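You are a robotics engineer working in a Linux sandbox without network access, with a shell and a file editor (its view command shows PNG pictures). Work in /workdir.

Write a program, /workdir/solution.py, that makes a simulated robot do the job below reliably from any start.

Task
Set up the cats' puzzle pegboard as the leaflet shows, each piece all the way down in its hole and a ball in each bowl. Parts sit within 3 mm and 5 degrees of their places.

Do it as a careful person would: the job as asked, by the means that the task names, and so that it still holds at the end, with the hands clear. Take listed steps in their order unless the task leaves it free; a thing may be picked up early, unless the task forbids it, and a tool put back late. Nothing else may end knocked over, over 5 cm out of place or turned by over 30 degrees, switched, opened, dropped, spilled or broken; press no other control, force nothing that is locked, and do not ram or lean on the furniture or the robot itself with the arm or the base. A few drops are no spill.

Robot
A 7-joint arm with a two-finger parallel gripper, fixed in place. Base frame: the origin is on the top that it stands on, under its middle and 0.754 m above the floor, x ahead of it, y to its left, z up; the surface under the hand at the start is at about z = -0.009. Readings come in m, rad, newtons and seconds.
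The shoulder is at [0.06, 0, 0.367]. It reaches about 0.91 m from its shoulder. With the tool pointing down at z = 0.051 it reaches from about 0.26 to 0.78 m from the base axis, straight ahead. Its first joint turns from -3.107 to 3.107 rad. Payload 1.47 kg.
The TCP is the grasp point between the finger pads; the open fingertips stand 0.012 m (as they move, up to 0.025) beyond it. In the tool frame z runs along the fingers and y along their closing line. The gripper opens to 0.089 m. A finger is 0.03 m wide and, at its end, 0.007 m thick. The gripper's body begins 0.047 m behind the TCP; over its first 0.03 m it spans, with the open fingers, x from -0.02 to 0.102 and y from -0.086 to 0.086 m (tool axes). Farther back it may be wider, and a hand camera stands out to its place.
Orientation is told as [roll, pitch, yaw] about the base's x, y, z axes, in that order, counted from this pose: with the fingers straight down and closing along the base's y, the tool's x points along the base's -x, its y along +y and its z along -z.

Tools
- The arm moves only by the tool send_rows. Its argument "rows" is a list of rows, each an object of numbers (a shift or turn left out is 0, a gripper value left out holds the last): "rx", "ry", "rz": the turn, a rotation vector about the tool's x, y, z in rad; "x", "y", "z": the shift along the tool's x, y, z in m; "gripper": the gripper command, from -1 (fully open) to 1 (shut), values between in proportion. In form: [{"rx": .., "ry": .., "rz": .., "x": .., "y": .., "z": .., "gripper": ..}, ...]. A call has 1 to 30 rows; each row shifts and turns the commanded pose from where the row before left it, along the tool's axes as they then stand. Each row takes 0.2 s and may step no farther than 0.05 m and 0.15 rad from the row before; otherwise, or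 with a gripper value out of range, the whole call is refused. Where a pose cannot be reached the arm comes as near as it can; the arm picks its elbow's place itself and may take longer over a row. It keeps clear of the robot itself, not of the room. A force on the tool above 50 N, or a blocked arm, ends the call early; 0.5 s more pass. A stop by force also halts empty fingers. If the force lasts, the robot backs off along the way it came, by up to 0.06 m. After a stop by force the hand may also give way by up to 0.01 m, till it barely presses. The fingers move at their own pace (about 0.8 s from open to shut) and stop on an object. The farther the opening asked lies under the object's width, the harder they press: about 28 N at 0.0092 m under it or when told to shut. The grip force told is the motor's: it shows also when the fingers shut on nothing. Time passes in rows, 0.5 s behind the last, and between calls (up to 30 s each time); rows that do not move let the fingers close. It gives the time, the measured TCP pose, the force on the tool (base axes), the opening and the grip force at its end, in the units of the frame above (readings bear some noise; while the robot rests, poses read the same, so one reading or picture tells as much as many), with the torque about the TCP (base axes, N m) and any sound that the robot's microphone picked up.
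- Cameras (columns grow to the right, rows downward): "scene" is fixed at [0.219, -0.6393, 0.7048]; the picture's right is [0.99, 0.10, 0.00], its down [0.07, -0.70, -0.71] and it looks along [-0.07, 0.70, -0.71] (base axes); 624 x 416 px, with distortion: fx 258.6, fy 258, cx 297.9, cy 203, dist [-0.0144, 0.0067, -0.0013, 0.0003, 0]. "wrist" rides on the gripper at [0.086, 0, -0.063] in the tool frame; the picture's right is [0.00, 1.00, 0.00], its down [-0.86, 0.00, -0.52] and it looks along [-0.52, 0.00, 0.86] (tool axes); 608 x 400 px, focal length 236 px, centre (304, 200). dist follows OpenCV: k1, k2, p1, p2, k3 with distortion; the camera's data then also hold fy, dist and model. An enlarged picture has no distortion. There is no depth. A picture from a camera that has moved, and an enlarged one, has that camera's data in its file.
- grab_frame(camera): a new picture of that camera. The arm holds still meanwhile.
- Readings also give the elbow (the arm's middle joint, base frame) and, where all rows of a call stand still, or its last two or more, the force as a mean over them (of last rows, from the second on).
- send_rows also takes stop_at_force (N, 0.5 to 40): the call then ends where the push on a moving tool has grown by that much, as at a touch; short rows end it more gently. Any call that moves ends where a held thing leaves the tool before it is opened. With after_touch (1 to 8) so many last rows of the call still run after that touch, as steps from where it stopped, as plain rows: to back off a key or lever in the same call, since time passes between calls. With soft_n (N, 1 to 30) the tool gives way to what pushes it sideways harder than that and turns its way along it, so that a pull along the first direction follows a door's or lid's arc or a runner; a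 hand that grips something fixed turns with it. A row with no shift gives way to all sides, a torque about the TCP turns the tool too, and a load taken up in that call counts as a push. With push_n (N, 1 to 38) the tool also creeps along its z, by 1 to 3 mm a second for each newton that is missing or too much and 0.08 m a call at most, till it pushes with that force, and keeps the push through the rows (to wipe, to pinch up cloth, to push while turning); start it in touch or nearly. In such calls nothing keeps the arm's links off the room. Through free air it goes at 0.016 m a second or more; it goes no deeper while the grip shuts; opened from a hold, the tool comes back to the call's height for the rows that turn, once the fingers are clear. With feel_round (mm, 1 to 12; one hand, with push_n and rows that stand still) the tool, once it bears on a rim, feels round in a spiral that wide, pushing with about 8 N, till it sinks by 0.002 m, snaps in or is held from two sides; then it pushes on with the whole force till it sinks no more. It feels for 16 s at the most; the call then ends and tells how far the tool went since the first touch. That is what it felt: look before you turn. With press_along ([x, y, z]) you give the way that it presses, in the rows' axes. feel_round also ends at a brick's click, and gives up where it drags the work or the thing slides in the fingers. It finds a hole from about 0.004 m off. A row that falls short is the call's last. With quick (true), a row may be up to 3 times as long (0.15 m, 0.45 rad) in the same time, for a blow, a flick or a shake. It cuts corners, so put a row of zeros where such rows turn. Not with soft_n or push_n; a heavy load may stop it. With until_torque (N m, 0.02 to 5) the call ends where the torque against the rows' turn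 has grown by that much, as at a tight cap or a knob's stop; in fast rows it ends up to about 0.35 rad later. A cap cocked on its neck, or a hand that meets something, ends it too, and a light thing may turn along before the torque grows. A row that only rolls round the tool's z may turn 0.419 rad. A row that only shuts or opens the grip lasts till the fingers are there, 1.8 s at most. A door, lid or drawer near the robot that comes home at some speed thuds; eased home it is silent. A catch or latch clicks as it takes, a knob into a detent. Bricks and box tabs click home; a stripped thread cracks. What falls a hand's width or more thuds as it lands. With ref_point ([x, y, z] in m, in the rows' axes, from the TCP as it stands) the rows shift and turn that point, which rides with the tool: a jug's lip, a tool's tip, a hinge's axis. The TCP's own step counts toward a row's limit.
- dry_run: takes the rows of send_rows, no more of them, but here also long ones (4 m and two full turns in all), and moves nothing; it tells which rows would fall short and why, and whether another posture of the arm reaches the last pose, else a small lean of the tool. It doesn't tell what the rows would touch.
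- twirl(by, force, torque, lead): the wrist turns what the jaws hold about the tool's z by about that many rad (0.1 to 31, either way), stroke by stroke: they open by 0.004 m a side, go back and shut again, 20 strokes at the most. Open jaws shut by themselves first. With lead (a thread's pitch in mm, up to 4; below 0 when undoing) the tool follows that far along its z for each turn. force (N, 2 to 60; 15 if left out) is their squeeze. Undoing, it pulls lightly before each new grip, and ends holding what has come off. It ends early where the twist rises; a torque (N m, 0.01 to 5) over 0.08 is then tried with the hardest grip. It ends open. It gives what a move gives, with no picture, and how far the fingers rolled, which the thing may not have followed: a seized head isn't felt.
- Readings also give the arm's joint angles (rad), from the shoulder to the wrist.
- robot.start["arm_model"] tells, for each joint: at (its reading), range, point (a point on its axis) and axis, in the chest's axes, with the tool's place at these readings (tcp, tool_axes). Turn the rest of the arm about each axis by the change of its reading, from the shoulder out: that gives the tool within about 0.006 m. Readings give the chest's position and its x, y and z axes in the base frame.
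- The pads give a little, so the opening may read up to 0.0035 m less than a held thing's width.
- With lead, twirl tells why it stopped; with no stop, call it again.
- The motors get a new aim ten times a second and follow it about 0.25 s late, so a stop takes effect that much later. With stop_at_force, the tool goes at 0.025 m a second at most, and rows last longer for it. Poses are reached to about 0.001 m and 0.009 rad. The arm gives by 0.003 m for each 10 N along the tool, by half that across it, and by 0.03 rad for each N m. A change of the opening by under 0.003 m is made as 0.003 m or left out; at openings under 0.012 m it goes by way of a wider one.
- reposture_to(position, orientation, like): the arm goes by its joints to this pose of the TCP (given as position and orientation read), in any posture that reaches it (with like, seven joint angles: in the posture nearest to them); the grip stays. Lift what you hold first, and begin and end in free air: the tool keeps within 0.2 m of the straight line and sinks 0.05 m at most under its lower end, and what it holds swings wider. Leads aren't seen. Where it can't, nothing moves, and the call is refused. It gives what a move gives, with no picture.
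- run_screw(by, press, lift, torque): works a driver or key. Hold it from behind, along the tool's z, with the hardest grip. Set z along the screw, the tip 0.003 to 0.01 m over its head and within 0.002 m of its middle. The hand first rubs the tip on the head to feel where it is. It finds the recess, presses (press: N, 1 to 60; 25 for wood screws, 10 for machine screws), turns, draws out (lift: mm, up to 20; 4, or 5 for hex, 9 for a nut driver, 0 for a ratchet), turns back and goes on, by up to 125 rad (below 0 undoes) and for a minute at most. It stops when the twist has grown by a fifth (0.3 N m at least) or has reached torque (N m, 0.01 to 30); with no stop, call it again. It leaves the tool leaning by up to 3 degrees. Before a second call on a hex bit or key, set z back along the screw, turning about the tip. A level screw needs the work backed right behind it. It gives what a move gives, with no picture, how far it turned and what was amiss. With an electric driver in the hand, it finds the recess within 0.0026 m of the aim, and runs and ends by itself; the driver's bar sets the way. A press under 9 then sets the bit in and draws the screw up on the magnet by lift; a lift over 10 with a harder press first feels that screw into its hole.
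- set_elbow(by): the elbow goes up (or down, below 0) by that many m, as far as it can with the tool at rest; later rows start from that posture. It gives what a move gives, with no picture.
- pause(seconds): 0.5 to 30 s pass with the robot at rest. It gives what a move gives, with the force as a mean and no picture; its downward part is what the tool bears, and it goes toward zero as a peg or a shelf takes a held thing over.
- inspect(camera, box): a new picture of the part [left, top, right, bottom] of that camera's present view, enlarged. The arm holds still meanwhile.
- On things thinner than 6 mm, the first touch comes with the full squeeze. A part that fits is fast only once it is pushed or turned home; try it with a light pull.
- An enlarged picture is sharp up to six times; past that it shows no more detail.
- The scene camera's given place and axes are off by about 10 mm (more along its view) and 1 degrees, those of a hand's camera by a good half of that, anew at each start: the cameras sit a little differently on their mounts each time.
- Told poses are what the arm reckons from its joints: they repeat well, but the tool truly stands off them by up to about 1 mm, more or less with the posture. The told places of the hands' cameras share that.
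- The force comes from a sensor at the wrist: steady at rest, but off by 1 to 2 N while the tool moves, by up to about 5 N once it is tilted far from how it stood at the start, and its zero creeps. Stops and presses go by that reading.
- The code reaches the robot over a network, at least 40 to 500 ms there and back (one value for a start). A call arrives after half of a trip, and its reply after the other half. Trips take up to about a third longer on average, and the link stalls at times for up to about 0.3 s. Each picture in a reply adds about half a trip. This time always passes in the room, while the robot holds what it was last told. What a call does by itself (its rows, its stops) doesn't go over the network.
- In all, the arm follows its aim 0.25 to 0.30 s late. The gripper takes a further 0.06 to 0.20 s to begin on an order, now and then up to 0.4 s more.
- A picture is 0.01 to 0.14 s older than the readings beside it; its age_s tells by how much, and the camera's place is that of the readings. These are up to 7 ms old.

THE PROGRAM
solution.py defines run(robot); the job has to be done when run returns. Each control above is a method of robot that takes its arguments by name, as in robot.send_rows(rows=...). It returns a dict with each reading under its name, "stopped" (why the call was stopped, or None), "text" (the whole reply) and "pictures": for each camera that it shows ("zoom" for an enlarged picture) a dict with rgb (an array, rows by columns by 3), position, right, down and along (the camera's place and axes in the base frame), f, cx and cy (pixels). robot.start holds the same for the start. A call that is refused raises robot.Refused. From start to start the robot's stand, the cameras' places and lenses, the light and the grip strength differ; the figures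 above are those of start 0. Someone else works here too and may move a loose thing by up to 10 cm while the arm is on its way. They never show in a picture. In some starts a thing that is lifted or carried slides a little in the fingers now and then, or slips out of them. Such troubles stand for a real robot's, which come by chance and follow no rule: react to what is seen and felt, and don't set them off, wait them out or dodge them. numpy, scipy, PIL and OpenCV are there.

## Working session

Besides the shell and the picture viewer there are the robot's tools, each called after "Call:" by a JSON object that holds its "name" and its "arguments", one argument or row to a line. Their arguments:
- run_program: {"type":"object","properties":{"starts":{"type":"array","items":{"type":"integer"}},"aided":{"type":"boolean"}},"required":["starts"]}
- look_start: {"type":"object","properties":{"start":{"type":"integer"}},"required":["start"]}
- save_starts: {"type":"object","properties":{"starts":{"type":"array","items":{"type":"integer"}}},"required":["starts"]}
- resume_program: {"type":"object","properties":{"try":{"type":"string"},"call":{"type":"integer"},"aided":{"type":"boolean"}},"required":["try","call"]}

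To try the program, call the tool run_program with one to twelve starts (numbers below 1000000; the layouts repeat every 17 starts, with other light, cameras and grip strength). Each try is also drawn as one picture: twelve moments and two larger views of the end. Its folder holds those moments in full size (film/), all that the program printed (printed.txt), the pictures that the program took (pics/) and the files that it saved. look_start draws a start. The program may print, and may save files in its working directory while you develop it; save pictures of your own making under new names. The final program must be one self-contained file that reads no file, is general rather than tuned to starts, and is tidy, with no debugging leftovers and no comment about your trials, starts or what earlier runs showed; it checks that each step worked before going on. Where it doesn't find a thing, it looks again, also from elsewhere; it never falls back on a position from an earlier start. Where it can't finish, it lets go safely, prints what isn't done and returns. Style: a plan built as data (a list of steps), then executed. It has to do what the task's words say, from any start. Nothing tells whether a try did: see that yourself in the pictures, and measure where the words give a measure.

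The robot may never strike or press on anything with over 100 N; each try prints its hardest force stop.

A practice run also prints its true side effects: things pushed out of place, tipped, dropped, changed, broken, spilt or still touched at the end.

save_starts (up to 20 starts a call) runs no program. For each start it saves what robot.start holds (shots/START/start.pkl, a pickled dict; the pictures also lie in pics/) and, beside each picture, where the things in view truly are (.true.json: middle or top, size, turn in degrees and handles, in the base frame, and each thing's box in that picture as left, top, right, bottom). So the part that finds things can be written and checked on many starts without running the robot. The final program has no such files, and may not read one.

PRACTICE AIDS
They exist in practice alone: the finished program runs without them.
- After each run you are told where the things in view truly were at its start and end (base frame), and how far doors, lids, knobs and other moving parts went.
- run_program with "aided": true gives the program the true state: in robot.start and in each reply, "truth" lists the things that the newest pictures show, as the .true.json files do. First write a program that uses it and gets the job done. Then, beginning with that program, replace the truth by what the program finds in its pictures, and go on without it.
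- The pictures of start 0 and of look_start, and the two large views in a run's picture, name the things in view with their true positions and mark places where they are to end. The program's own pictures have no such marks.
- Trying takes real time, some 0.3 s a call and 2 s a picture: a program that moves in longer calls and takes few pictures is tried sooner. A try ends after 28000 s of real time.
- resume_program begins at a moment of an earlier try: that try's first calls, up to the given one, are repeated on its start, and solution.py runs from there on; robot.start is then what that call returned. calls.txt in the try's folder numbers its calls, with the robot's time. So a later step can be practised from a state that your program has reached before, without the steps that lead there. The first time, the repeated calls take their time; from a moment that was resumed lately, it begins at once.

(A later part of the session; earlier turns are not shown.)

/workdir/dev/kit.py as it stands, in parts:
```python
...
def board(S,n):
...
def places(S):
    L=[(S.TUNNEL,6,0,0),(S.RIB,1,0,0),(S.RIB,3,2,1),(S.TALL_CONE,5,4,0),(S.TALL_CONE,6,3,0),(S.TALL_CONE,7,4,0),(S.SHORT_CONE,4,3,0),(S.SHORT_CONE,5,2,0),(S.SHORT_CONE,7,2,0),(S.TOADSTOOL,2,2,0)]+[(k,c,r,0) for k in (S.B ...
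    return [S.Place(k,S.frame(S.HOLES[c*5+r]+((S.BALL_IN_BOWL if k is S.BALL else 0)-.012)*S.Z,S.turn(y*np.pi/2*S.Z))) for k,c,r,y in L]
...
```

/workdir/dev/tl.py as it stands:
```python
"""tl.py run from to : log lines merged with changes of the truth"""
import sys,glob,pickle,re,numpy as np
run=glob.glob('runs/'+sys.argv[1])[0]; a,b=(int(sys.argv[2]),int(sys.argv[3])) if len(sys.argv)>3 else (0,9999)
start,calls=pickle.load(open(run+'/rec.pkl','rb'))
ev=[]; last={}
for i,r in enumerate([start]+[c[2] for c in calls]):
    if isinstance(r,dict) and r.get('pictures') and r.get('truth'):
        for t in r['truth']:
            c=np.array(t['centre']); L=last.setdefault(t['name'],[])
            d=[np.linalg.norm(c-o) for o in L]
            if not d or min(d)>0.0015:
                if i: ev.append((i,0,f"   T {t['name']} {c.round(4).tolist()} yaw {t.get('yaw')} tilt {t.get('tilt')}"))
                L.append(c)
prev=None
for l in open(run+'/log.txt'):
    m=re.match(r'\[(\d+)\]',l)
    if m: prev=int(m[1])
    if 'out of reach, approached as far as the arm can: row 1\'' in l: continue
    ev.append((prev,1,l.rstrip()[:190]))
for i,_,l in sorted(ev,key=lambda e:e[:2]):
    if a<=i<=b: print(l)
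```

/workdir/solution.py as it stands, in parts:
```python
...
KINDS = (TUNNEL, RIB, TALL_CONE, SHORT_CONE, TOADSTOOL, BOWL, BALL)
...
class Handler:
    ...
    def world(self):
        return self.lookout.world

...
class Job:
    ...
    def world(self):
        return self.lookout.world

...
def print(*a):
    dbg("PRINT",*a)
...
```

Call:
{"name": "run_program", "arguments": {
  "starts": [17,49,1,4,7,10,12,13,14,8],
  "aided": true
}}

```text
start 17: the program ran to its end; ended at 220 s after 102 calls; force stops 0; side effects: none; picture: runs/015_start17/film.png
truly, at the start (base frame, m): wavy rib middle [0.549, 0.051, 0.025], turned -132.0 degrees; wavy rib middle [0.176, -0.367, 0.025], turned -132.0 degrees; short cone middle [0.067, -0.189, 0.027], turned -132.0 degrees; short cone middle [0.027, -0.234, 0.027], turned -132.0 degrees; short cone middle [-0.013, -0.278, 0.027], turned -132.0 degrees; paw bowl middle [0.462, 0.059, 0.028], turned -132.0 degrees; paw bowl middle [0.479, 0.146, 0.028], turned -132.0 degrees; paw bowl middle [0.563, 0.173, 0.028], turned -132.0 degrees; arched tunnel middle [0.127, -0.323, 0.035], turned -132.0 degrees; tall cone middle [0.114, -0.231, 0.039], turned -132.0 degrees; tall cone middle [0.074, -0.275, 0.039], turned -132.0 degrees; tall cone middle [0.034, -0.32, 0.039], turned -132.0 degrees; toadstool peg middle [0.404, 0.107, 0.035], turned -132.0 degrees; rattle ball middle [0.379, 0.169, 0.021], turned -132.0 degrees; rattle ball middle [0.42, 0.215, 0.021], turned -132.0 degrees; rattle ball middle [0.461, 0.262, 0.021], turned -132.0 degrees
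truly, at the end (base frame, m): wavy rib middle [0.549, 0.051, 0.025], turned -132.0 degrees; wavy rib middle [0.176, -0.367, 0.025], turned -132.0 degrees; short cone middle [0.067, -0.189, 0.027], turned -132.0 degrees; short cone middle [0.027, -0.234, 0.027], turned -132.0 degrees; short cone middle [-0.013, -0.278, 0.027], turned -132.0 degrees; paw bowl middle [0.462, 0.059, 0.028], turned -132.0 degrees; paw bowl middle [0.479, 0.146, 0.028], turned -132.0 degrees; paw bowl middle [0.563, 0.173, 0.028], turned -132.0 degrees; arched tunnel middle [0.177, -0.146, 0.052], turned 48.0 degrees; tall cone middle [0.114, -0.231, 0.039], turned -132.0 degrees; tall cone middle [0.074, -0.275, 0.039], turned -132.0 degrees; tall cone middle [0.034, -0.32, 0.039], turned -132.0 degrees; toadstool peg middle [0.404, 0.107, 0.035], turned -132.0 degrees; rattle ball middle [0.461, 0.262, 0.021], turned -132.0 degrees; puzzle pegboard middle [0.283, -0.087, 0.013], turned -132.0 degrees; puzzle work board middle [0.317, -0.118, 0.007], turned -132.0 degrees
[86] PRINT touch 0.016 0 [-0.2  9.6 15.8] -4.3 stopped in row 20: the force o
[92] PRINT touch 0.0135 0 [ 0.1  9.7 13.1] -3.9 stopped in row 19: the force o
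[98] PRINT touch 0.0135 0.015 [14.4  9.6 14.3] -4.4 stopped in row 20: the force o
[102] PRINT Stopped: test over. Not done: arched tunnel at column 7, row 1; wavy rib at column 2, row 1; wavy rib at column 4, row 3; tall cone at column 6, row

start 49: the program ran to its end; ended at 565 s after 426 calls; force stops 0; side effects: none; picture: runs/015_start49/film.png
truly, at the start (base frame, m): wavy rib middle [0.676, -0.447, 0.025], turned 175.0 degrees; wavy rib middle [0.118, -0.394, 0.025], turned 175.0 degrees; short cone middle [0.197, -0.201, 0.027], turned 175.0 degrees; short cone middle [0.137, -0.195, 0.027], turned 175.0 degrees; short cone middle [0.077, -0.19, 0.027], turned 175.0 degrees; paw bowl middle [0.631, -0.373, 0.028], turned 175.0 degrees; paw bowl middle [0.711, -0.335, 0.028], turned 175.0 degrees; paw bowl middle [0.782, -0.387, 0.028], turned 175.0 degrees; arched tunnel middle [0.124, -0.33, 0.035], turned 175.0 degrees; tall cone middle [0.191, -0.264, 0.039], turned 175.0 degrees; tall cone middle [0.131, -0.258, 0.039], turned 175.0 degrees; tall cone middle [0.071, -0.252, 0.039], turned 175.0 degrees; toadstool peg middle [0.635, -0.298, 0.035], turned 175.0 degrees; rattle ball middle [0.67, -0.241, 0.021], turned 175.0 degrees; rattle ball middle [0.732, -0.246, 0.021], turned 175.0 degrees; rattle ball middle [0.794, -0.252, 0.021], turned 175.0 degrees
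truly, at the end (base frame, m): wavy rib middle [0.427, -0.323, 0.03], turned 84.0 degrees; wavy rib middle [0.514, -0.251, 0.03], turned 174.0 degrees; short cone middle [0.384, -0.36, 0.032], turned -132.0 degrees; short cone middle [0.347, -0.316, 0.032], turned -90.0 degrees; short cone middle [0.267, -0.308, 0.032], turned 171.0 degrees; paw bowl middle [0.546, -0.335, 0.033], turned 173.0 degrees; paw bowl middle [0.539, -0.414, 0.033], turned 161.0 degrees; paw bowl middle [0.459, -0.407, 0.033], turned 157.0 degrees; arched tunnel middle [0.315, -0.232, 0.04], turned 174.0 degrees; tall cone middle [0.34, -0.395, 0.044], turned 155.0 degrees; tall cone middle [0.26, -0.388, 0.044], turned 126.0 degrees; tall cone middle [0.303, -0.351, 0.044], turned 177.0 degrees; toadstool peg middle [0.466, -0.327, 0.04], turned -153.0 degrees; rattle ball middle [0.546, -0.335, 0.04], turned 161.0 degrees; rattle ball middle [0.539, -0.414, 0.04], turned 57.0 degrees; rattle ball middle [0.459, -0.407, 0.04], turned 138.0 degrees
[426] PRINT All 16 pieces sit where the leaflet shows them.

start 1: the program ran to its end; ended at 651 s after 415 calls; force stops 0; side effects: none; picture: runs/015_start1/film.png
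truly, at the start (base frame, m): wavy rib middle [0.318, -0.738, 0.021], turned 141.0 degrees; wavy rib middle [-0.115, -0.382, 0.021], turned 141.0 degrees; short cone middle [0.058, -0.266, 0.023], turned 141.0 degrees; short cone middle [0.012, -0.228, 0.023], turned 141.0 degrees; short cone middle [-0.034, -0.19, 0.023], turned 141.0 degrees; paw bowl middle [0.322, -0.651, 0.024], turned 141.0 degrees; paw bowl middle [0.409, -0.664, 0.024], turned 141.0 degrees; paw bowl middle [0.44, -0.747, 0.024], turned 141.0 degrees; arched tunnel middle [-0.074, -0.332, 0.031], turned 141.0 degrees; tall cone middle [0.018, -0.315, 0.035], turned 141.0 degrees; tall cone middle [-0.028, -0.277, 0.035], turned 141.0 degrees; tall cone middle [-0.074, -0.239, 0.035], turned 141.0 degrees; toadstool peg middle [0.367, -0.591, 0.031], turned 141.0 degrees; rattle ball middle [0.429, -0.564, 0.017], turned 141.0 degrees; rattle ball middle [0.477, -0.603, 0.017], turned 141.0 degrees; rattle ball middle [0.525, -0.642, 0.017], turned 141.0 degrees
truly, at the end (base frame, m): wavy rib middle [0.181, -0.496, 0.026], turned 51.0 degrees; wavy rib middle [0.293, -0.485, 0.026], turned 141.0 degrees; short cone middle [0.119, -0.445, 0.028], turned 179.0 degrees; short cone middle [0.124, -0.501, 0.028], turned -156.0 degrees; short cone middle [0.057, -0.395, 0.028], turned 151.0 degrees; paw bowl middle [0.274, -0.572, 0.029], turned 140.0 degrees; paw bowl middle [0.223, -0.634, 0.029], turned 128.0 degrees; paw bowl middle [0.161, -0.583, 0.029], turned 108.0 degrees; arched tunnel middle [0.138, -0.358, 0.036], turned 141.0 degrees; tall cone middle [0.063, -0.451, 0.04], turned 164.0 degrees; tall cone middle [0.068, -0.507, 0.04], turned 127.0 degrees; tall cone middle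 [0.007, -0.456, 0.04], turned 104.0 degrees; toadstool peg middle [0.212, -0.522, 0.036], turned 172.0 degrees; rattle ball middle [0.274, -0.572, 0.036], turned 132.0 degrees; rattle ball middle [0.223, -0.634, 0.036], turned -173.0 degrees; rattle ball middle [0.161, -0.583, 0.036], turned 133.0 degrees
[415] PRINT All 16 pieces sit where the leaflet shows them.

start 4: the program ran to its end; ended at 660 s after 451 calls; force stops 0; side effects: none; picture: runs/015_start4/film.png
truly, at the start (base frame, m): wavy rib middle [0.742, -0.389, 0.021], turned 175.0 degrees; wavy rib middle [0.184, -0.34, 0.021], turned 175.0 degrees; short cone middle [0.262, -0.146, 0.023], turned 175.0 degrees; short cone middle [0.202, -0.14, 0.023], turned 175.0 degrees; short cone middle [0.142, -0.135, 0.023], turned 175.0 degrees; paw bowl middle [0.696, -0.314, 0.024], turned 175.0 degrees; paw bowl middle [0.776, -0.276, 0.024], turned 175.0 degrees; paw bowl middle [0.848, -0.328, 0.024], turned 175.0 degrees; arched tunnel middle [0.19, -0.275, 0.031], turned 175.0 degrees; tall cone middle [0.256, -0.208, 0.035], turned 175.0 degrees; tall cone middle [0.196, -0.203, 0.035], turned 175.0 degrees; tall cone middle [0.136, -0.198, 0.035], turned 175.0 degrees; toadstool peg middle [0.7, -0.239, 0.031], turned 175.0 degrees; rattle ball middle [0.735, -0.182, 0.017], turned 175.0 degrees; rattle ball middle [0.797, -0.188, 0.017], turned 175.0 degrees; rattle ball middle [0.859, -0.193, 0.017], turned 175.0 degrees
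truly, at the end (base frame, m): wavy rib middle [0.493, -0.267, 0.025], turned 85.0 degrees; wavy rib middle [0.579, -0.194, 0.025], turned 175.0 degrees; short cone middle [0.449, -0.303, 0.027], turned -157.0 degrees; short cone middle [0.413, -0.259, 0.027], turned 168.0 degrees; short cone middle [0.333, -0.253, 0.027], turned -154.0 degrees; paw bowl middle [0.612, -0.277, 0.028], turned 175.0 degrees; paw bowl middle [0.605, -0.357, 0.028], turned -104.0 degrees; paw bowl middle [0.525, -0.35, 0.028], turned 131.0 degrees; arched tunnel middle [0.38, -0.176, 0.035], turned 175.0 degrees; tall cone middle [0.37, -0.296, 0.039], turned 167.0 degrees; tall cone middle [0.406, -0.34, 0.039], turned -173.0 degrees; tall cone middle [0.326, -0.332, 0.039], turned -92.0 degrees; toadstool peg middle [0.532, -0.27, 0.035], turned -165.0 degrees; rattle ball middle [0.612, -0.277, 0.036], turned 177.0 degrees; rattle ball middle [0.605, -0.357, 0.036], turned 144.0 degrees; rattle ball middle [0.525, -0.35, 0.036], turned 159.0 degrees
[329] PRINT The paw bowl: it is not in the fingers.
[451] PRINT All 16 pieces sit where the leaflet shows them.

start 7: the program ran to its end; ended at 865 s after 546 calls; force stops 0; side effects: none; picture: runs/015_start7/film.png
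truly, at the start (base frame, m): wavy rib middle [0.41, 0.097, 0.022], turned -104.0 degrees; wavy rib middle [0.272, -0.446, 0.022], turned -104.0 degrees; short cone middle [0.093, -0.339, 0.024], turned -104.0 degrees; short cone middle [0.078, -0.397, 0.024], turned -104.0 degrees; short cone middle [0.063, -0.455, 0.024], turned -104.0 degrees; paw bowl middle [0.329, 0.063, 0.025], turned -104.0 degrees; paw bowl middle [0.304, 0.148, 0.025], turned -104.0 degrees; paw bowl middle [0.367, 0.211, 0.025], turned -104.0 degrees; arched tunnel middle [0.209, -0.43, 0.032], turned -104.0 degrees; tall cone middle [0.154, -0.354, 0.036], turned -104.0 degrees; tall cone middle [0.139, -0.412, 0.036], turned -104.0 degrees; tall cone middle [0.124, -0.471, 0.036], turned -104.0 degrees; toadstool peg middle [0.256, 0.079, 0.032], turned -104.0 degrees; rattle ball middle [0.205, 0.123, 0.018], turned -104.0 degrees; rattle ball middle [0.22, 0.183, 0.018], turned -104.0 degrees; rattle ball middle [0.236, 0.243, 0.018], turned -104.0 degrees
truly, at the end (base frame, m): wavy rib middle [0.192, -0.034, 0.026], turned 75.0 degrees; wavy rib middle [0.25, -0.131, 0.026], turned -15.0 degrees; short cone middle [0.21, -0.286, 0.028], turned -98.0 degrees; short cone middle [0.23, -0.209, 0.028], turned -53.0 degrees; short cone middle [0.278, -0.18, 0.028], turned -84.0 degrees; paw bowl middle [0.357, -0.035, 0.029], turned -124.0 degrees; paw bowl middle [0.28, -0.015, 0.029], turned 72.0 degrees; paw bowl middle [0.337, -0.113, 0.029], turned -131.0 degrees; arched tunnel middle [0.142, -0.227, 0.036], turned -104.0 degrees; tall cone middle [0.259, -0.257, 0.04], turned -36.0 degrees; tall cone middle [0.307, -0.228, 0.04], turned -68.0 degrees; tall cone middle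 [0.287, -0.306, 0.04], turned -90.0 degrees; toadstool peg middle [0.259, -0.093, 0.036], turned -166.0 degrees; rattle ball middle [0.337, -0.113, 0.037], turned -119.0 degrees; rattle ball middle [0.28, -0.015, 0.037], turned -129.0 degrees; rattle ball middle [0.357, -0.035, 0.037], turned -163.0 degrees
[546] PRINT All 16 pieces sit where the leaflet shows them.

start 10: the program ran to its end; ended at 915 s after 467 calls; force stops 0; side effects: none; picture: runs/015_start10/film.png
truly, at the start (base frame, m): wavy rib middle [0.355, 0.215, 0.02], turned -86.0 degrees; wavy rib middle [0.392, -0.344, 0.02], turned -86.0 degrees; short cone middle [0.188, -0.297, 0.022], turned -86.0 degrees; short cone middle [0.192, -0.357, 0.022], turned -86.0 degrees; short cone middle [0.196, -0.417, 0.022], turned -86.0 degrees; paw bowl middle [0.289, 0.158, 0.023], turned -86.0 degrees; paw bowl middle [0.239, 0.231, 0.023], turned -86.0 degrees; paw bowl middle [0.279, 0.31, 0.023], turned -86.0 degrees; arched tunnel middle [0.327, -0.348, 0.03], turned -86.0 degrees; tall cone middle [0.251, -0.293, 0.034], turned -86.0 degrees; tall cone middle [0.255, -0.353, 0.034], turned -86.0 degrees; tall cone middle [0.259, -0.413, 0.034], turned -86.0 degrees; toadstool peg middle [0.214, 0.15, 0.03], turned -86.0 degrees; rattle ball middle [0.152, 0.176, 0.017], turned -86.0 degrees; rattle ball middle [0.148, 0.238, 0.017], turned -86.0 degrees; rattle ball middle [0.144, 0.3, 0.017], turned -86.0 degrees
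truly, at the end (base frame, m): wavy rib middle [0.187, 0.023, 0.025], turned -86.0 degrees; wavy rib middle [0.273, -0.051, 0.025], turned 4.0 degrees; short cone middle [0.314, -0.089, 0.027], turned -69.0 degrees; short cone middle [0.282, -0.21, 0.027], turned -107.0 degrees; short cone middle [0.277, -0.131, 0.027], turned -61.0 degrees; paw bowl middle [0.289, 0.158, 0.023], turned -86.0 degrees; paw bowl middle [0.239, 0.231, 0.023], turned -86.0 degrees; paw bowl middle [0.279, 0.31, 0.023], turned -86.0 degrees; arched tunnel middle [0.2, -0.176, 0.035], turned -86.0 degrees; tall cone middle [0.357, -0.126, 0.039], turned -53.0 degrees; tall cone middle [0.32, -0.169, 0.039], turned -42.0 degrees; tall cone middle [0.292, -0.31, 0.01], turned -178.0 degrees; toadstool peg middle [0.214, 0.15, 0.03], turned -86.0 degrees; rattle ball middle [0.152, 0.176, 0.017], turned -86.0 degrees; rattle ball middle [0.148, 0.238, 0.017], turned -86.0 degrees; rattle ball middle [0.144, 0.3, 0.017], turned -86.0 degrees
[174] PRINT The tall cone: it is not in the fingers.
[375] PRINT The tall cone: it is not in the fingers.
[467] PRINT Stopped: the step 'cones' could not be finished. Not done: tall cone at column 8, row 5; toadstool peg at column 3, row 3; paw bowl at column 1, row

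start 12: the program ran to its end; ended at 722 s after 436 calls; force stops 0; side effects: none; picture: runs/015_start12/film.png
truly, at the start (base frame, m): wavy rib middle [0.408, 0.253, 0.023], turned -97.0 degrees; wavy rib middle [0.34, -0.303, 0.023], turned -97.0 degrees; short cone middle [0.149, -0.219, 0.025], turned -97.0 degrees; short cone middle [0.142, -0.279, 0.025], turned -97.0 degrees; short cone middle [0.135, -0.339, 0.025], turned -97.0 degrees; paw bowl middle [0.332, 0.21, 0.026], turned -97.0 degrees; paw bowl middle [0.296, 0.291, 0.026], turned -97.0 degrees; paw bowl middle [0.35, 0.361, 0.026], turned -97.0 degrees; arched tunnel middle [0.276, -0.295, 0.033], turned -97.0 degrees; tall cone middle [0.212, -0.227, 0.037], turned -97.0 degrees; tall cone middle [0.204, -0.287, 0.037], turned -97.0 degrees; tall cone middle [0.197, -0.346, 0.037], turned -97.0 degrees; toadstool peg middle [0.257, 0.216, 0.033], turned -97.0 degrees; rattle ball middle [0.201, 0.253, 0.019], turned -97.0 degrees; rattle ball middle [0.209, 0.314, 0.019], turned -97.0 degrees; rattle ball middle [0.216, 0.376, 0.019], turned -97.0 degrees
truly, at the end (base frame, m): wavy rib middle [0.207, 0.095, 0.027], turned -97.0 degrees; wavy rib middle [0.278, 0.007, 0.027], turned -7.0 degrees; short cone middle [0.268, -0.073, 0.029], turned -108.0 degrees; short cone middle [0.258, -0.152, 0.029], turned -2.0 degrees; short cone middle [0.312, -0.038, 0.029], turned -73.0 degrees; paw bowl middle [0.362, 0.037, 0.03], turned -112.0 degrees; paw bowl middle [0.292, 0.126, 0.03], turned -119.0 degrees; paw bowl middle [0.371, 0.116, 0.03], turned -127.0 degrees; arched tunnel middle [0.183, -0.103, 0.037], turned 83.0 degrees; tall cone middle [0.347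, -0.082, 0.041], turned -56.0 degrees; tall cone middle [0.303, -0.117, 0.041], turned -28.0 degrees; tall cone middle [0.337, -0.161, 0.041], turned -61.0 degrees; toadstool peg middle [0.282, 0.047, 0.037], turned -72.0 degrees; rattle ball middle [0.292, 0.126, 0.038], turned -129.0 degrees; rattle ball middle [0.371, 0.116, 0.038], turned -138.0 degrees; rattle ball middle [0.362, 0.037, 0.038], turned -160.0 degrees
[436] PRINT All 16 pieces sit where the leaflet shows them.

start 13: the program ran to its end; ended at 598 s after 444 calls; force stops 0; side effects: none; picture: runs/015_start13/film.png
truly, at the start (base frame, m): wavy rib middle [0.415, -0.669, 0.02], turned 150.0 degrees; wavy rib middle [-0.069, -0.387, 0.02], turned 150.0 degrees; short cone middle [0.083, -0.244, 0.022], turned 150.0 degrees; short cone middle [0.032, -0.214, 0.022], turned 150.0 degrees; short cone middle [-0.02, -0.184, 0.022], turned 150.0 degrees; paw bowl middle [0.405, -0.582, 0.023], turned 150.0 degrees; paw bowl middle [0.493, -0.581, 0.023], turned 150.0 degrees; paw bowl middle [0.536, -0.659, 0.023], turned 150.0 degrees; arched tunnel middle [-0.036, -0.33, 0.03], turned 150.0 degrees; tall cone middle [0.052, -0.298, 0.034], turned 150.0 degrees; tall cone middle [0.0, -0.268, 0.034], turned 150.0 degrees; tall cone middle [-0.052, -0.238, 0.034], turned 150.0 degrees; toadstool peg middle [0.44, -0.516, 0.03], turned 150.0 degrees; rattle ball middle [0.496, -0.479, 0.016], turned 150.0 degrees; rattle ball middle [0.55, -0.51, 0.016], turned 150.0 degrees; rattle ball middle [0.603, -0.541, 0.016], turned 150.0 degrees
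truly, at the end (base frame, m): wavy rib middle [0.24, -0.452, 0.024], turned 60.0 degrees; wavy rib middle [0.35, -0.423, 0.024], turned 150.0 degrees; short cone middle [0.186, -0.466, 0.026], turned -96.0 degrees; short cone middle [0.171, -0.411, 0.026], turned 97.0 degrees; short cone middle [0.102, -0.371, 0.026], turned 180.0 degrees; paw bowl middle [0.344, -0.512, 0.027], turned 149.0 degrees; paw bowl middle [0.304, -0.581, 0.027], turned 136.0 degrees; paw bowl middle [0.235, -0.541, 0.027], turned 131.0 degrees; arched tunnel middle [0.177, -0.322, 0.034], turned 150.0 degrees; tall cone middle [0.062, -0.44, 0.038], turned 106.0 degrees; tall cone middle [0.131, -0.481, 0.038], turned 129.0 degrees; tall cone middle [0.117, -0.426, 0.038], turned 168.0 degrees; toadstool peg middle [0.275, -0.472, 0.034], turned -162.0 degrees; rattle ball middle [0.344, -0.512, 0.035], turned 142.0 degrees; rattle ball middle [0.304, -0.581, 0.035], turned -136.0 degrees; rattle ball middle [0.235, -0.541, 0.035], turned 113.0 degrees
[290] PRINT The toadstool peg: it is not where it was seen.
[444] PRINT All 16 pieces sit where the leaflet shows them.

start 14: the program ran to its end; ended at 699 s after 425 calls; force stops 0; side effects: none; picture: runs/015_start14/film.png
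truly, at the start (base frame, m): wavy rib middle [0.428, 0.208, 0.021], turned -102.0 degrees; wavy rib middle [0.311, -0.339, 0.021], turned -102.0 degrees; short cone middle [0.128, -0.239, 0.023], turned -102.0 degrees; short cone middle [0.116, -0.297, 0.023], turned -102.0 degrees; short cone middle [0.103, -0.356, 0.023], turned -102.0 degrees; paw bowl middle [0.349, 0.172, 0.024], turned -102.0 degrees; paw bowl middle [0.321, 0.256, 0.024], turned -102.0 degrees; paw bowl middle [0.381, 0.321, 0.024], turned -102.0 degrees; arched tunnel middle [0.248, -0.326, 0.031], turned -102.0 degrees; tall cone middle [0.19, -0.252, 0.035], turned -102.0 degrees; tall cone middle [0.177, -0.311, 0.035], turned -102.0 degrees; tall cone middle [0.165, -0.369, 0.035], turned -102.0 degrees; toadstool peg middle [0.275, 0.185, 0.031], turned -102.0 degrees; rattle ball middle [0.223, 0.227, 0.017], turned -102.0 degrees; rattle ball middle [0.236, 0.287, 0.017], turned -102.0 degrees; rattle ball middle [0.249, 0.348, 0.017], turned -102.0 degrees
truly, at the end (base frame, m): wavy rib middle [0.215, 0.07, 0.025], turned -102.0 degrees; wavy rib middle [0.277, -0.025, 0.025], turned -12.0 degrees; short cone middle [0.243, -0.182, 0.027], turned -27.0 degrees; short cone middle [0.307, -0.073, 0.027], turned -84.0 degrees; short cone middle [0.26, -0.103, 0.027], turned -122.0 degrees; paw bowl middle [0.38, 0.075, 0.028], turned -119.0 degrees; paw bowl middle [0.301, 0.092, 0.028], turned -126.0 degrees; paw bowl middle [0.364, -0.003, 0.028], turned -132.0 degrees; arched tunnel middle [0.173, -0.126, 0.035], turned 78.0 degrees; tall cone middle [0.338, -0.12, 0.039], turned -48.0 degrees; tall cone middle [0.29, -0.15, 0.039], turned -66.0 degrees; tall cone middle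 [0.321, -0.198, 0.039], turned -49.0 degrees; toadstool peg middle [0.285, 0.014, 0.035], turned -80.0 degrees; rattle ball middle [0.301, 0.092, 0.036], turned 74.0 degrees; rattle ball middle [0.38, 0.075, 0.036], turned -153.0 degrees; rattle ball middle [0.364, -0.003, 0.036], turned -164.0 degrees
[84] PRINT The wavy rib: it is not in the fingers.
[425] PRINT All 16 pieces sit where the leaflet shows them.

start 8: the program ran to its end; ended at 819 s after 435 calls; force stops 0; side effects: none; picture: runs/015_start8/film.png
truly, at the start (base frame, m): wavy rib middle [0.687, -0.458, 0.022], turned 172.0 degrees; wavy rib middle [0.133, -0.377, 0.022], turned 172.0 degrees; short cone middle [0.221, -0.188, 0.024], turned 172.0 degrees; short cone middle [0.162, -0.179, 0.024], turned 172.0 degrees; short cone middle [0.103, -0.17, 0.024], turned 172.0 degrees; paw bowl middle [0.646, -0.381, 0.025], turned 172.0 degrees; paw bowl middle [0.727, -0.348, 0.025], turned 172.0 degrees; paw bowl middle [0.796, -0.403, 0.025], turned 172.0 degrees; arched tunnel middle [0.142, -0.313, 0.032], turned 172.0 degrees; tall cone middle [0.212, -0.25, 0.036], turned 172.0 degrees; tall cone middle [0.153, -0.241, 0.036], turned 172.0 degrees; tall cone middle [0.093, -0.233, 0.036], turned 172.0 degrees; toadstool peg middle [0.654, -0.307, 0.032], turned 172.0 degrees; rattle ball middle [0.692, -0.252, 0.018], turned 172.0 degrees; rattle ball middle [0.753, -0.261, 0.018], turned 172.0 degrees; rattle ball middle [0.815, -0.27, 0.018], turned 172.0 degrees
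truly, at the end (base frame, m): wavy rib middle [0.445, -0.322, 0.026], turned 81.0 degrees; wavy rib middle [0.536, -0.254, 0.026], turned 172.0 degrees; short cone middle [0.4, -0.356, 0.028], turned -169.0 degrees; short cone middle [0.366, -0.31, 0.028], turned -114.0 degrees; short cone middle [0.287, -0.298, 0.028], turned -151.0 degrees; paw bowl middle [0.564, -0.339, 0.029], turned 171.0 degrees; paw bowl middle [0.552, -0.419, 0.029], turned 159.0 degrees; paw bowl middle [0.473, -0.407, 0.029], turned 139.0 degrees; arched tunnel middle [0.338, -0.225, 0.036], turned 172.0 degrees; tall cone middle [0.321, -0.344, 0.04], turned 160.0 degrees; tall cone middle [0.275, -0.378, 0.04], turned -165.0 degrees; tall cone middle [0.355, -0.389, 0.04], turned 141.0 degrees; toadstool peg middle [0.485, -0.327, 0.036], turned -169.0 degrees; rattle ball middle [0.564, -0.339, 0.037], turned -161.0 degrees; rattle ball middle [0.552, -0.419, 0.037], turned 130.0 degrees; rattle ball middle [0.473, -0.407, 0.037], turned 174.0 degrees
[435] PRINT All 16 pieces sit where the leaflet shows them.
```

```bash
cd /workdir; grep -E "PRINT|transfer|sight|measure|real" runs/015_start17/log.txt | cut -c1-200; tail -qn1 runs/015_*/log.txt
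```

```text
[49] transfer arched tunnel cost [1.13 0.12 0.14] pick [-1.44  0.35  0.07  0.53  0.45 -0.86] drop [-0.63  0.15  0.07 -0.69  0.07  1.47]
[54] measure arched tunnel 0.98 [-0.6 -0.9 -0. ] 0.002 h -1.0 | err [-0.3 -1.5  0.3] tilt 0/0
[63] sight [-3.   0.5 -0.3] [ 0.1  0.1 -0. ] 0.93 | err [-0.5 -1.2  0.1] tilt 0/0
[65] PRINT touch 0.03 0 [-0.5  9.6 29.9] -4.3 stopped in row 20: the force o
[71] PRINT touch 0.03 0.01 [ 9.8  9.2 30.6] -4.5 stopped in row 19: the force o
[74] PRINT touch 0.03 0.02 [20.2  9.6 29.3] -4.4 stopped in row 20: the force o
[77] PRINT touch 0.03 -0.01 [-10.9   9.5  30.3] -4.5 stopped in row 20: the force o
[80] PRINT touch 0.02 0 [ 0.4  9.7 19.5] -4.4 stopped in row 20: the force o
[86] PRINT touch 0.016 0 [-0.2  9.6 15.8] -4.3 stopped in row 20: the force o
[92] PRINT touch 0.0135 0 [ 0.1  9.7 13.1] -3.9 stopped in row 19: the force o
[98] PRINT touch 0.0135 0.015 [14.4  9.6 14.3] -4.4 stopped in row 20: the force o
[102] PRINT Stopped: test over. Not done: arched tunnel at column 7, row 1; wavy rib at column 2, row 1; wavy rib at column 4, row 3; tall cone at column 6, row 5; tall cone at column 7, row 4; tall c
[102] real 332 cpu 78
[415] real 1218 cpu 41
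[467] real 1762 cpu 623
[436] real 1257 cpu 96
[444] real 972 cpu 60
[425] real 1075 cpu 59
[102] real 332 cpu 78
[451] real 1178 cpu 49
[426] real 968 cpu 41
[546] real 1479 cpu 59
[435] real 1344 cpu 44
```

```bash
cd /workdir && python dev/tl.py 015_start10 160 470 | grep -v -E "   at|gripped|rests|holes" | cut -c1-170 | head -150
```

```text
[162] transfer tall cone cost [0.35 0.07 0.  ] pick [-1.12  0.46  0.04  0.    0.   -0.26] drop [-0.57  0.31  0.05  0.    0.    0.52]
[167] measure tall cone 0.99 [ 0.  -0.3 -0. ] 0.0 h -0.3 | err [0.2 0.3 0.7] tilt 0/0
[172] >> 292.8 ['stopped in row 20: the held thing left the tool; the commanded pose is now the measured one']
[172] short 40.2 0.217 stopped in row 20: the held thing left the tool; the commanded pose is now the measured one
[172] setback it is not in the fingers
[172] forget tall cone [ 0.342 -0.201  0.068]
[174] PRINT The tall cone: it is not in the fingers.
   T tall cone [0.329, -0.277, 0.01] yaw 70.0 tilt 96
[179] any tall cone [(1.0, -0.18), (1.0, -0.18), (0.52, -0.12), (0.45, -0.12), (0.37, -0.97)]
[179] found tall cone True | err [-0.7 -0.4  3.5] tilt 100/96
[180] transfer tall cone cost [0.35 0.07 0.  ] pick [-1.07  0.4   0.04  0.    0.    0.26] drop [-0.57  0.31  0.05  0.    0.    0.52]
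[185] measure tall cone 1.0 [ 0.4 -0.2 -0. ] 0.0 h -0.5 | err [0.5 0.2 0.7] tilt 0/0
   T tall cone [0.32, -0.169, 0.062] yaw -43.0 tilt 0
[192] sight [-1.6 -0.5 -0.8] [ 0.  -0.2  0. ] 0.97 | err [-1.   0.2 -0.1] tilt 0/0
[195] >> 328.4 ['the tool went since the first touch: [0.0, -0.0009, -0.0108]', 'stopped in row 3: it sank and bears again, or is held from two sides; the commanded pose 
   T tall cone [0.32, -0.169, 0.039] yaw -43.0 tilt 1
[197] sight [ 0.3  0.4 -0.3] [-0.1 -0.2  0. ] 0.98 | err [-0.7  0.4 -0.9] tilt 0/1
[201] measure tall cone 1.0 [-0.2 -0.  -0. ] 0.0 h -1.2 | err [-0.1 -0.1 -0.3] tilt 0/0
[202] transfer tall cone cost [3.94 0.34 0.76] pick [-0.77  0.39  0.04 -0.36  0.23  0.33] drop [-0.91  0.37  0.04 -0.32 -0.41  2.48]
[207] measure tall cone 1.0 [ 2.1  0.4 -3.6] 0.059 h 0.1 | err [ 1.  -0.2  1.8] tilt 97/96
   T tall cone [0.29, -0.313, 0.033] yaw -180.0 tilt 88
[215] sight [-1.1 -0.4  0.3] [ 0.7  1.2 -0. ] 0.98 | err [-0.   1.4  0.5] tilt 88/88
   T tall cone [0.289, -0.313, 0.01] yaw -179.0 tilt 96
[222] measure tall cone 0.99 [ 0.1 -0.8  4. ] 0.116 h -0.2 | err [0.3 2.1 1.7] tilt 97/96
[223] transfer tall cone cost [3.94 0.63 0.53] pick [-0.91  0.37  0.04 -0.25 -0.32 -0.67] drop [-0.91  0.37  0.04 -0.32 -0.41 -0.66]
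[228] measure tall cone 1.0 [-0.2 -1.6 -1.8] 0.035 h -1.7 | err [0.2 0.4 1.1] tilt 95/96
   T tall cone [0.289, -0.31, 0.034] yaw 180.0 tilt 91
[236] sight [ 2.  -0.  -0.2] [-0.1  0.1 -0. ] 0.99 | err [ 0.5 -0.1 -0.6] tilt 90/91
[243] measure tall cone 0.99 [ 1.2 -1.8  2.1] 0.075 h -2.0 | err [ 0.5 -0.   1.1] tilt 94/95
[244] transfer tall cone cost [3.94 0.7  0.53] pick [-0.91  0.38  0.04 -0.28 -0.35 -0.66] drop [-0.91  0.37  0.04 -0.32 -0.41 -0.66]
[249] measure tall cone 1.0 [-0.2  0.1 -0. ] 0.0 h -2.1 | err [0.3 0.1 1.1] tilt 94/95
[257] sight [1.3 1.  0.1] [-1.3  0.7  0. ] 0.99 | err [ 0.2  0.4 -0.6] tilt 91/91
   T tall cone [0.289, -0.311, 0.01] yaw -179.0 tilt 95
[265] measure tall cone 0.99 [-0.5  0.1  1.9] 0.069 h -2.1 | err [-0.   0.8  1.2] tilt 94/95
[266] transfer tall cone cost [3.94 0.66 0.53] pick [-0.91  0.37  0.04 -0.28 -0.36 -0.66] drop [-0.91  0.37  0.04 -0.32 -0.41 -0.66]
[270] measure tall cone 0.99 [ 0.1 -0.4  0.2] 0.006 h -2.0 | err [0.  0.5 1.1] tilt 94/95
   T tall cone [0.289, -0.311, 0.036] yaw 180.0 tilt 91
[278] sight [ 2.1 -0.5 -0.3] [ 0.6  0.3 -0. ] 0.96 | err [-0.1  0.1 -1.4] tilt 90/91
[285] measure tall cone 0.97 [ 0.5 -0.5  2.1] 0.075 h -2.1 | err [-0.1  0.2  1.1] tilt 94/95
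[286] transfer tall cone cost [3.94 0.7  0.53] pick [-0.91  0.37  0.04 -0.28 -0.35 -0.66] drop [-0.91  0.37  0.04 -0.32 -0.41 -0.66]
[291] measure tall cone 1.0 [ 0. -0.  0.] 0.001 h -1.9 | err [-0.1  0.2  1.1] tilt 94/95
[298] sight [ 1.9  0.2 -0.2] [ 0.4  0.3 -0. ] 0.99 | err [ 0.4  0.4 -0.9] tilt 90/91
[304] measure tall cone 0.99 [-0.  -1.4  2.1] 0.078 h -2.0 | err [0.4 0.4 1.1] tilt 94/95
[305] transfer tall cone cost [3.94 0.7  0.53] pick [-0.91  0.37  0.04 -0.27 -0.35 -0.66] drop [-0.91  0.37  0.04 -0.32 -0.41 -0.66]
[310] measure tall cone 1.0 [-0.2 -0.1 -0.3] 0.011 h -2.2 | err [0.2 0.2 1.2] tilt 94/95
[317] sight [ 2.1 -0.3  0.3] [ 0.8 -1.7 -0. ] 0.99 | err [-0.3  0.3 -1. ] tilt 89/92
[323] measure tall cone 0.99 [0.1 0.7 2.2] 0.079 h -2.0 | err [0.4 0.5 1.1] tilt 95/95
[324] transfer tall cone cost [3.94 0.68 0.53] pick [-0.91  0.37  0.04 -0.28 -0.35 -0.67] drop [-0.91  0.37  0.04 -0.32 -0.41 -0.66]
[328] measure tall cone 0.99 [ 0.   0.1 -0.1] 0.004 h -2.0 | err [0.4 0.6 1.1] tilt 94/95
[335] sight [ 2.  -0.7  0.2] [ 1.3  0.1 -0.1] 0.96 | err [ 0.2  0.7 -1.5] tilt 90/91
[341] measure tall cone 0.98 [ 0.2 -0.4  2. ] 0.073 h -2.4 | err [0.5 0.3 1.1] tilt 94/95
[342] transfer tall cone cost [3.94 0.7  0.53] pick [-0.91  0.37  0.04 -0.28 -0.35 -0.67] drop [-0.91  0.37  0.04 -0.32 -0.41 -0.66]
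[347] measure tall cone 0.99 [-0.1 -0.   0.2] 0.006 h -1.7 | err [0.4 0.3 1.1] tilt 94/95
[354] sight [ 2.4 -0.2  0.2] [ 0.8 -2.3 -0.1] 0.98 | err [ 0.3  0.  -1.6] tilt 88/91
[360] measure tall cone 0.99 [0.1 0.3 2. ] 0.073 h -2.1 | err [0.4 0.  1.1] tilt 94/95
[361] transfer tall cone cost [3.94 0.69 0.53] pick [-0.91  0.37  0.04 -0.28 -0.36 -0.66] drop [-0.91  0.37  0.04 -0.32 -0.41 -0.66]
[365] measure tall cone 0.99 [-0.  -0.2  0.1] 0.002 h -2.0 | err [ 0.4 -0.2  1.1] tilt 94/95
   T tall cone [0.292, -0.31, 0.01] yaw -178.0 tilt 96
[372] sight [ 3.5  0.8 -1.2] [-1.3  9.2  0.1] 0.63 | err [-1.5  1.7 21.8] tilt 99/96
[373] >> 597.9 ['stopped in row 1: the held thing left the tool; the commanded pose is now the measured one']
[373] short 4.6 0.144 stopped in row 1: the held thing left the tool; the commanded pose is now the measured one
[373] setback it is not in the fingers
[373] forget tall cone [ 0.29  -0.309  0.031]
[375] PRINT The tall cone: it is not in the fingers.
[380] any tall cone [(0.99, -0.05), (0.99, -0.08), (0.52, 0.07), (0.49, 0.01), (0.3, 1.0)]
[380] found tall cone True | err [ 1.1  0.4 -2. ] tilt 93/96
[383] transfer short cone cost [0.35 0.07 0.  ] pick [-1.16  0.32  0.04  0.    0.    0.  ] drop [-0.33  0.27  0.05  0.    0.   -0.52]
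[388] measure short cone 0.99 [-0.3  0.2  0. ] 0.0 h 1.3 | err [ 0.6 -0.   0.7] tilt 0/0
   T short cone [0.315, -0.088, 0.05] yaw -69.0 tilt 0
[395] sight [-0.6 -0.3 -0.3] [-0.   0.3  0. ] 0.99 | err [-0.4  0.  -0.4] tilt 0/0
[398] >> 703.6 ['the tool went since the first touch: [-0.0007, -0.0005, -0.0108]', 'stopped in row 3: it sank and bears again, or is held from two sides; the commanded p
   T short cone [0.314, -0.089, 0.027] yaw -69.0 tilt 0
[400] sight [0.6 0.3 0.1] [-0.1 -0.1  0. ] 1.0 | err [ 0.2  0.5 -0.3] tilt 0/0
[404] measure short cone 1.0 [-0.6 -0.2 -0. ] 0.0 h 0.6 | err [ 0.2  0.6 -0.3] tilt 0/0
[405] transfer short cone cost [0.35 0.07 0.  ] pick [-1.25  0.44  0.04  0.    0.    0.26] drop [-0.54  0.25  0.05  0.    0.    0.  ]
[410] measure short cone 0.97 [-0.1 -0.2  0. ] 0.0 h 1.1 | err [0.5 0.  0.7] tilt 0/0
   T short cone [0.278, -0.131, 0.05] yaw -61.0 tilt 1
[420] sight [-1.1 -0.4 -1. ] [-0.3  0.1  0. ] 0.98 | err [-0.8  0.8 -0.9] tilt 1/1
[424] >> 740.7 ['the tool went since the first touch: [0.0, 0.0005, -0.0107]', 'stopped in row 3: it sank and bears again, or is held from two sides; the commanded pose i
   T short cone [0.277, -0.131, 0.027] yaw -61.0 tilt 0
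[426] sight [0.2 0.3 0.5] [ 0.1 -0.8  0. ] 0.99 | err [-0.1  0.4 -0.7] tilt 1/0
[430] measure short cone 0.99 [-0.1 -0.3 -0. ] 0.0 h -1.0 | err [ 0.5 -0.  -0.3] tilt 0/0
[431] transfer short cone cost [0.35 0.07 0.  ] pick [-1.21  0.38  0.04  0.    0.    0.26] drop [-0.76  0.31  0.05  0.    0.   -0.52]
[436] measure short cone 0.97 [-0.1 -0.1  0. ] 0.0 h 1.3 | err [ 0.7 -0.1  0.7] tilt 0/0
   T short cone [0.283, -0.21, 0.049] yaw -105.0 tilt 0
[444] sight [-1.1 -0.3 -0.5] [-0.3  0.3  0. ] 0.99 | err [-0.4  0.2 -0.1] tilt 0/0
[447] >> 771.5 ['the tool went since the first touch: [-0.0005, 0.0004, -0.011]', 'stopped in row 3: it sank and bears again, or is held from two sides; the commanded pos
   T short cone [0.282, -0.21, 0.027] yaw -107.0 tilt 0
[449] sight [ 0.1  0.2 -0.1] [ 0.1 -0.8  0. ] 0.99 | err [ 0.1 -0.1 -0.6] tilt 0/0
[453] measure short cone 0.98 [-0.5  0.5 -0. ] 0.0 h -0.3 | err [ 0.3 -0.1 -0.3] tilt 0/0
[467] PRINT Stopped: the step 'cones' could not be finished. Not done: tall cone at column 8, row 5; toadstool peg at column 3, row 3; paw bowl at column 1, row 3; paw bo
[467] real 1762 cpu 623
```

```bash
cd /workdir && ls runs/015_start17/pics | grep png | tail -12; cat dev/show.py; python dev/show.py 015_start17 1 66 67 68 93 94 95
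```

```text
081_wrist.png
082_zoom.png
083_zoom.png
099_wrist.png
100_zoom.png
101_zoom.png
106_wrist.png
107_zoom.png
108_zoom.png
112_wrist.png
113_zoom.png
114_zoom.png
"""show.py run call... : montage of the pictures taken at or right before these recorder call numbers"""
import sys; sys.path[:0]=['.','dev']
import rec,viz,cv2,glob
run=glob.glob('runs/'+sys.argv[1]+'*')[0]; sc=float(sys.argv[2]); start,calls=rec.load(run); ims=[]
for c in map(int,sys.argv[3:]):
    i=c-1
    while not(isinstance(calls[i][2],dict) and calls[i][2].get('pictures')): i-=1
    im=list(calls[i][2]['pictures'].values())[0]['rgb'][...,::-1].copy(); im=cv2.resize(im,None,fx=sc,fy=sc,interpolation=cv2.INTER_AREA); cv2.putText(im,str(i+1),(3,14),0,.5,(0,0,255),1); ims.append(im)
viz.sheet(ims,min(len(ims),int(3/sc)))
```

View /workdir/tmp/m.png

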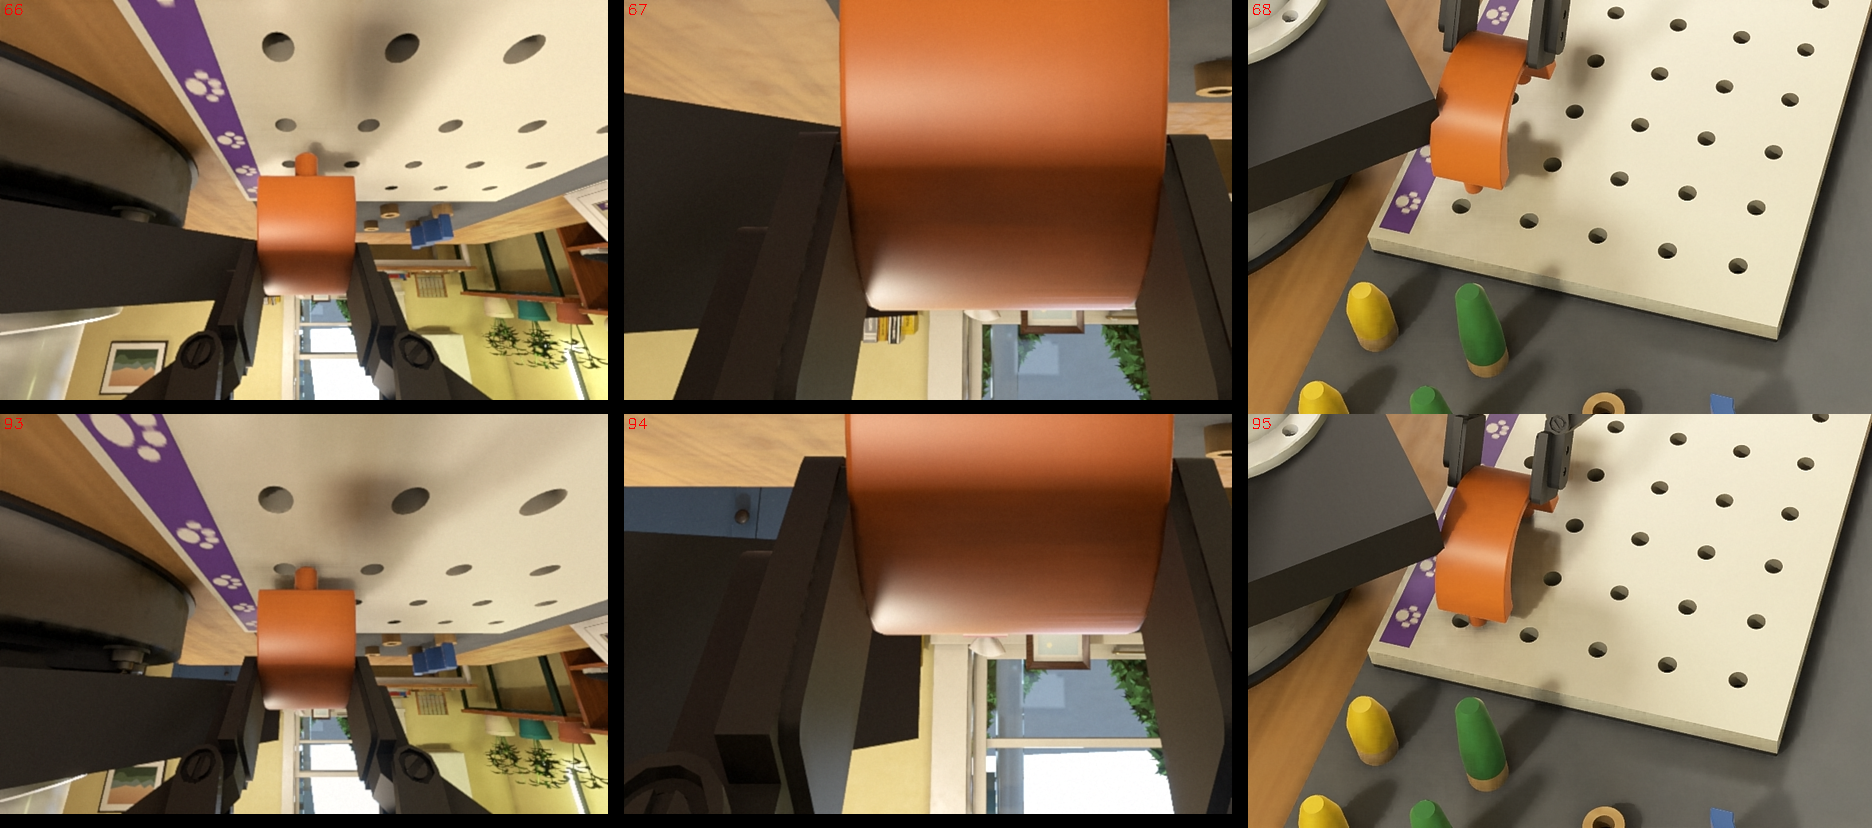

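Call:
{"name": "save_starts", "arguments": {
  "starts": [34,51,68,85,102,66,83,100,117,134,1003,1018,500004,500019]
}}

```text
shots/34: start.pkl, pics/000_scene.true.json, pics/000_wrist.true.json
shots/51: start.pkl, pics/000_scene.true.json, pics/000_wrist.true.json
shots/68: start.pkl, pics/000_scene.true.json, pics/000_wrist.true.json
shots/85: start.pkl, pics/000_scene.true.json, pics/000_wrist.true.json
shots/102: start.pkl, pics/000_scene.true.json, pics/000_wrist.true.json
shots/66: start.pkl, pics/000_scene.true.json, pics/000_wrist.true.json
shots/83: start.pkl, pics/000_scene.true.json, pics/000_wrist.true.json
shots/100: start.pkl, pics/000_scene.true.json, pics/000_wrist.true.json
shots/117: start.pkl, pics/000_scene.true.json, pics/000_wrist.true.json
shots/134: start.pkl, pics/000_scene.true.json, pics/000_wrist.true.json
shots/1003: start.pkl, pics/000_scene.true.json, pics/000_wrist.true.json
shots/1018: start.pkl, pics/000_scene.true.json, pics/000_wrist.true.json
shots/500004: start.pkl, pics/000_scene.true.json, pics/000_wrist.true.json
shots/500019: start.pkl, pics/000_scene.true.json, pics/000_wrist.true.json
```

```bash
cd /workdir && cat > tmp/t.py <<'E'
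import sys,os; sys.path[:0]=['.','dev']
import solution as S, kit, numpy as np
for n in sorted(map(int,os.listdir('shots'))):
    try: w=kit.world(S,n)
    except Exception as e: print(n,e); continue
    seat=w.board@kit.places(S)[0].pose
    print(n,n%17,seat[:3,3].round(4),np.degrees(np.arctan2(seat[1,0],seat[0,0])).round(1))
for k in S.KINDS[:-1]: print(k.name,[round(float(np.degrees(np.arccos(np.clip(r[2,2],-1,1))))) for r in k.rests])
E
python tmp/t.py; grep -c refused runs/015_*/log.txt; grep -h "dry" runs/015_*/log.txt | sed -E 's/[0-9.-]+/N/g' | cut -c1-220 | sort | uniq -c | sort -rn | head
```

```text
0 0 [ 0.1615 -0.1123  0.003 ] -131.7
1 1 [ 0.1384 -0.3576  0.005 ] 140.6
2 2 [ 0.2007 -0.0075  0.009 ] -94.0
3 3 [ 0.1982 -0.0965  0.005 ] -90.7
4 4 [ 0.3793 -0.1761  0.005 ] 175.0
5 5 [ 0.3027 -0.2213  0.009 ] 176.0
6 6 [ 0.1179 -0.1759  0.004 ] -123.4
7 7 [ 0.1418 -0.2273  0.006 ] -104.3
8 8 [ 0.3371 -0.225   0.006 ] 171.7
9 9 [ 0.1149 -0.1857  0.012 ] -123.9
10 10 [ 0.2004 -0.1762  0.004 ] -86.2
11 11 [ 0.349  -0.2123  0.008 ] 169.3
12 12 [ 0.1834 -0.1026  0.007 ] -96.9
13 13 [ 0.1771 -0.3217  0.004 ] 149.7
14 14 [ 0.1729 -0.1256  0.005 ] -102.1
15 15 [ 0.1554 -0.1327  0.006 ] -140.4
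16 16 [ 0.1924 -0.3375  0.009 ] 149.2
34 0 [ 0.1615 -0.1124  0.008 ] -131.7
51 0 [ 0.1615 -0.1124  0.003 ] -131.7
66 15 [0.3864 0.0585 0.011 ] -140.4
68 0 [ 0.1615 -0.1124  0.009 ] -131.7
83 15 [ 0.1554 -0.1327  0.003 ] -140.4
85 0 [ 0.1615 -0.1124  0.007 ] -131.7
100 15 [ 0.1554 -0.1327  0.01  ] -140.4
102 0 [ 0.1615 -0.1124  0.007 ] -131.7
117 15 [0.3864 0.0585 0.011 ] -140.4
134 15 [0.3864 0.0585 0.011 ] -140.4
1003 0 [ 0.1615 -0.1124  0.006 ] -131.7
1018 15 [ 0.1945 -0.0837  0.008 ] -95.4
500004 0 [ 0.1615 -0.1124  0.008 ] -131.7
500019 15 [ 0.1554 -0.1327  0.005 ] -140.4
arched tunnel [90, 174, 37, 0]
wavy rib [90, 180, 0, 67]
tall cone [95, 180, 0]
short cone [106, 90, 180, 0]
toadstool peg [180, 130, 90, 69, 0]
paw bowl [180, 64, 90, 41, 0]
runs/015_start1/log.txt:0
runs/015_start10/log.txt:0
runs/015_start12/log.txt:3
runs/015_start13/log.txt:3
runs/015_start14/log.txt:2
runs/015_start17/log.txt:5
runs/015_start4/log.txt:0
runs/015_start49/log.txt:10
runs/015_start7/log.txt:0
runs/015_start8/log.txt:0
     17 [N] dry N would fall short: row N, N, N (row N: the arm would meet the robot's body; short by N m and N rad; another posture of the arm reaches the last pose)
     15 [N] dry N would fall short: row N (row N: the arm would meet the robot's body; short by N m and N rad; another posture of the arm reaches the last pose)
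      5 [N] dry N would fall short: row N, N, N, N, N (row N: the arm would meet the robot's body; short by N m and N rad; another posture of the arm reaches the last pose)
      1 [N] dry N would fall short: row N, N (row N: the arm would meet the robot's body; short by N m and N rad; another posture of the arm reaches the last pose)
```

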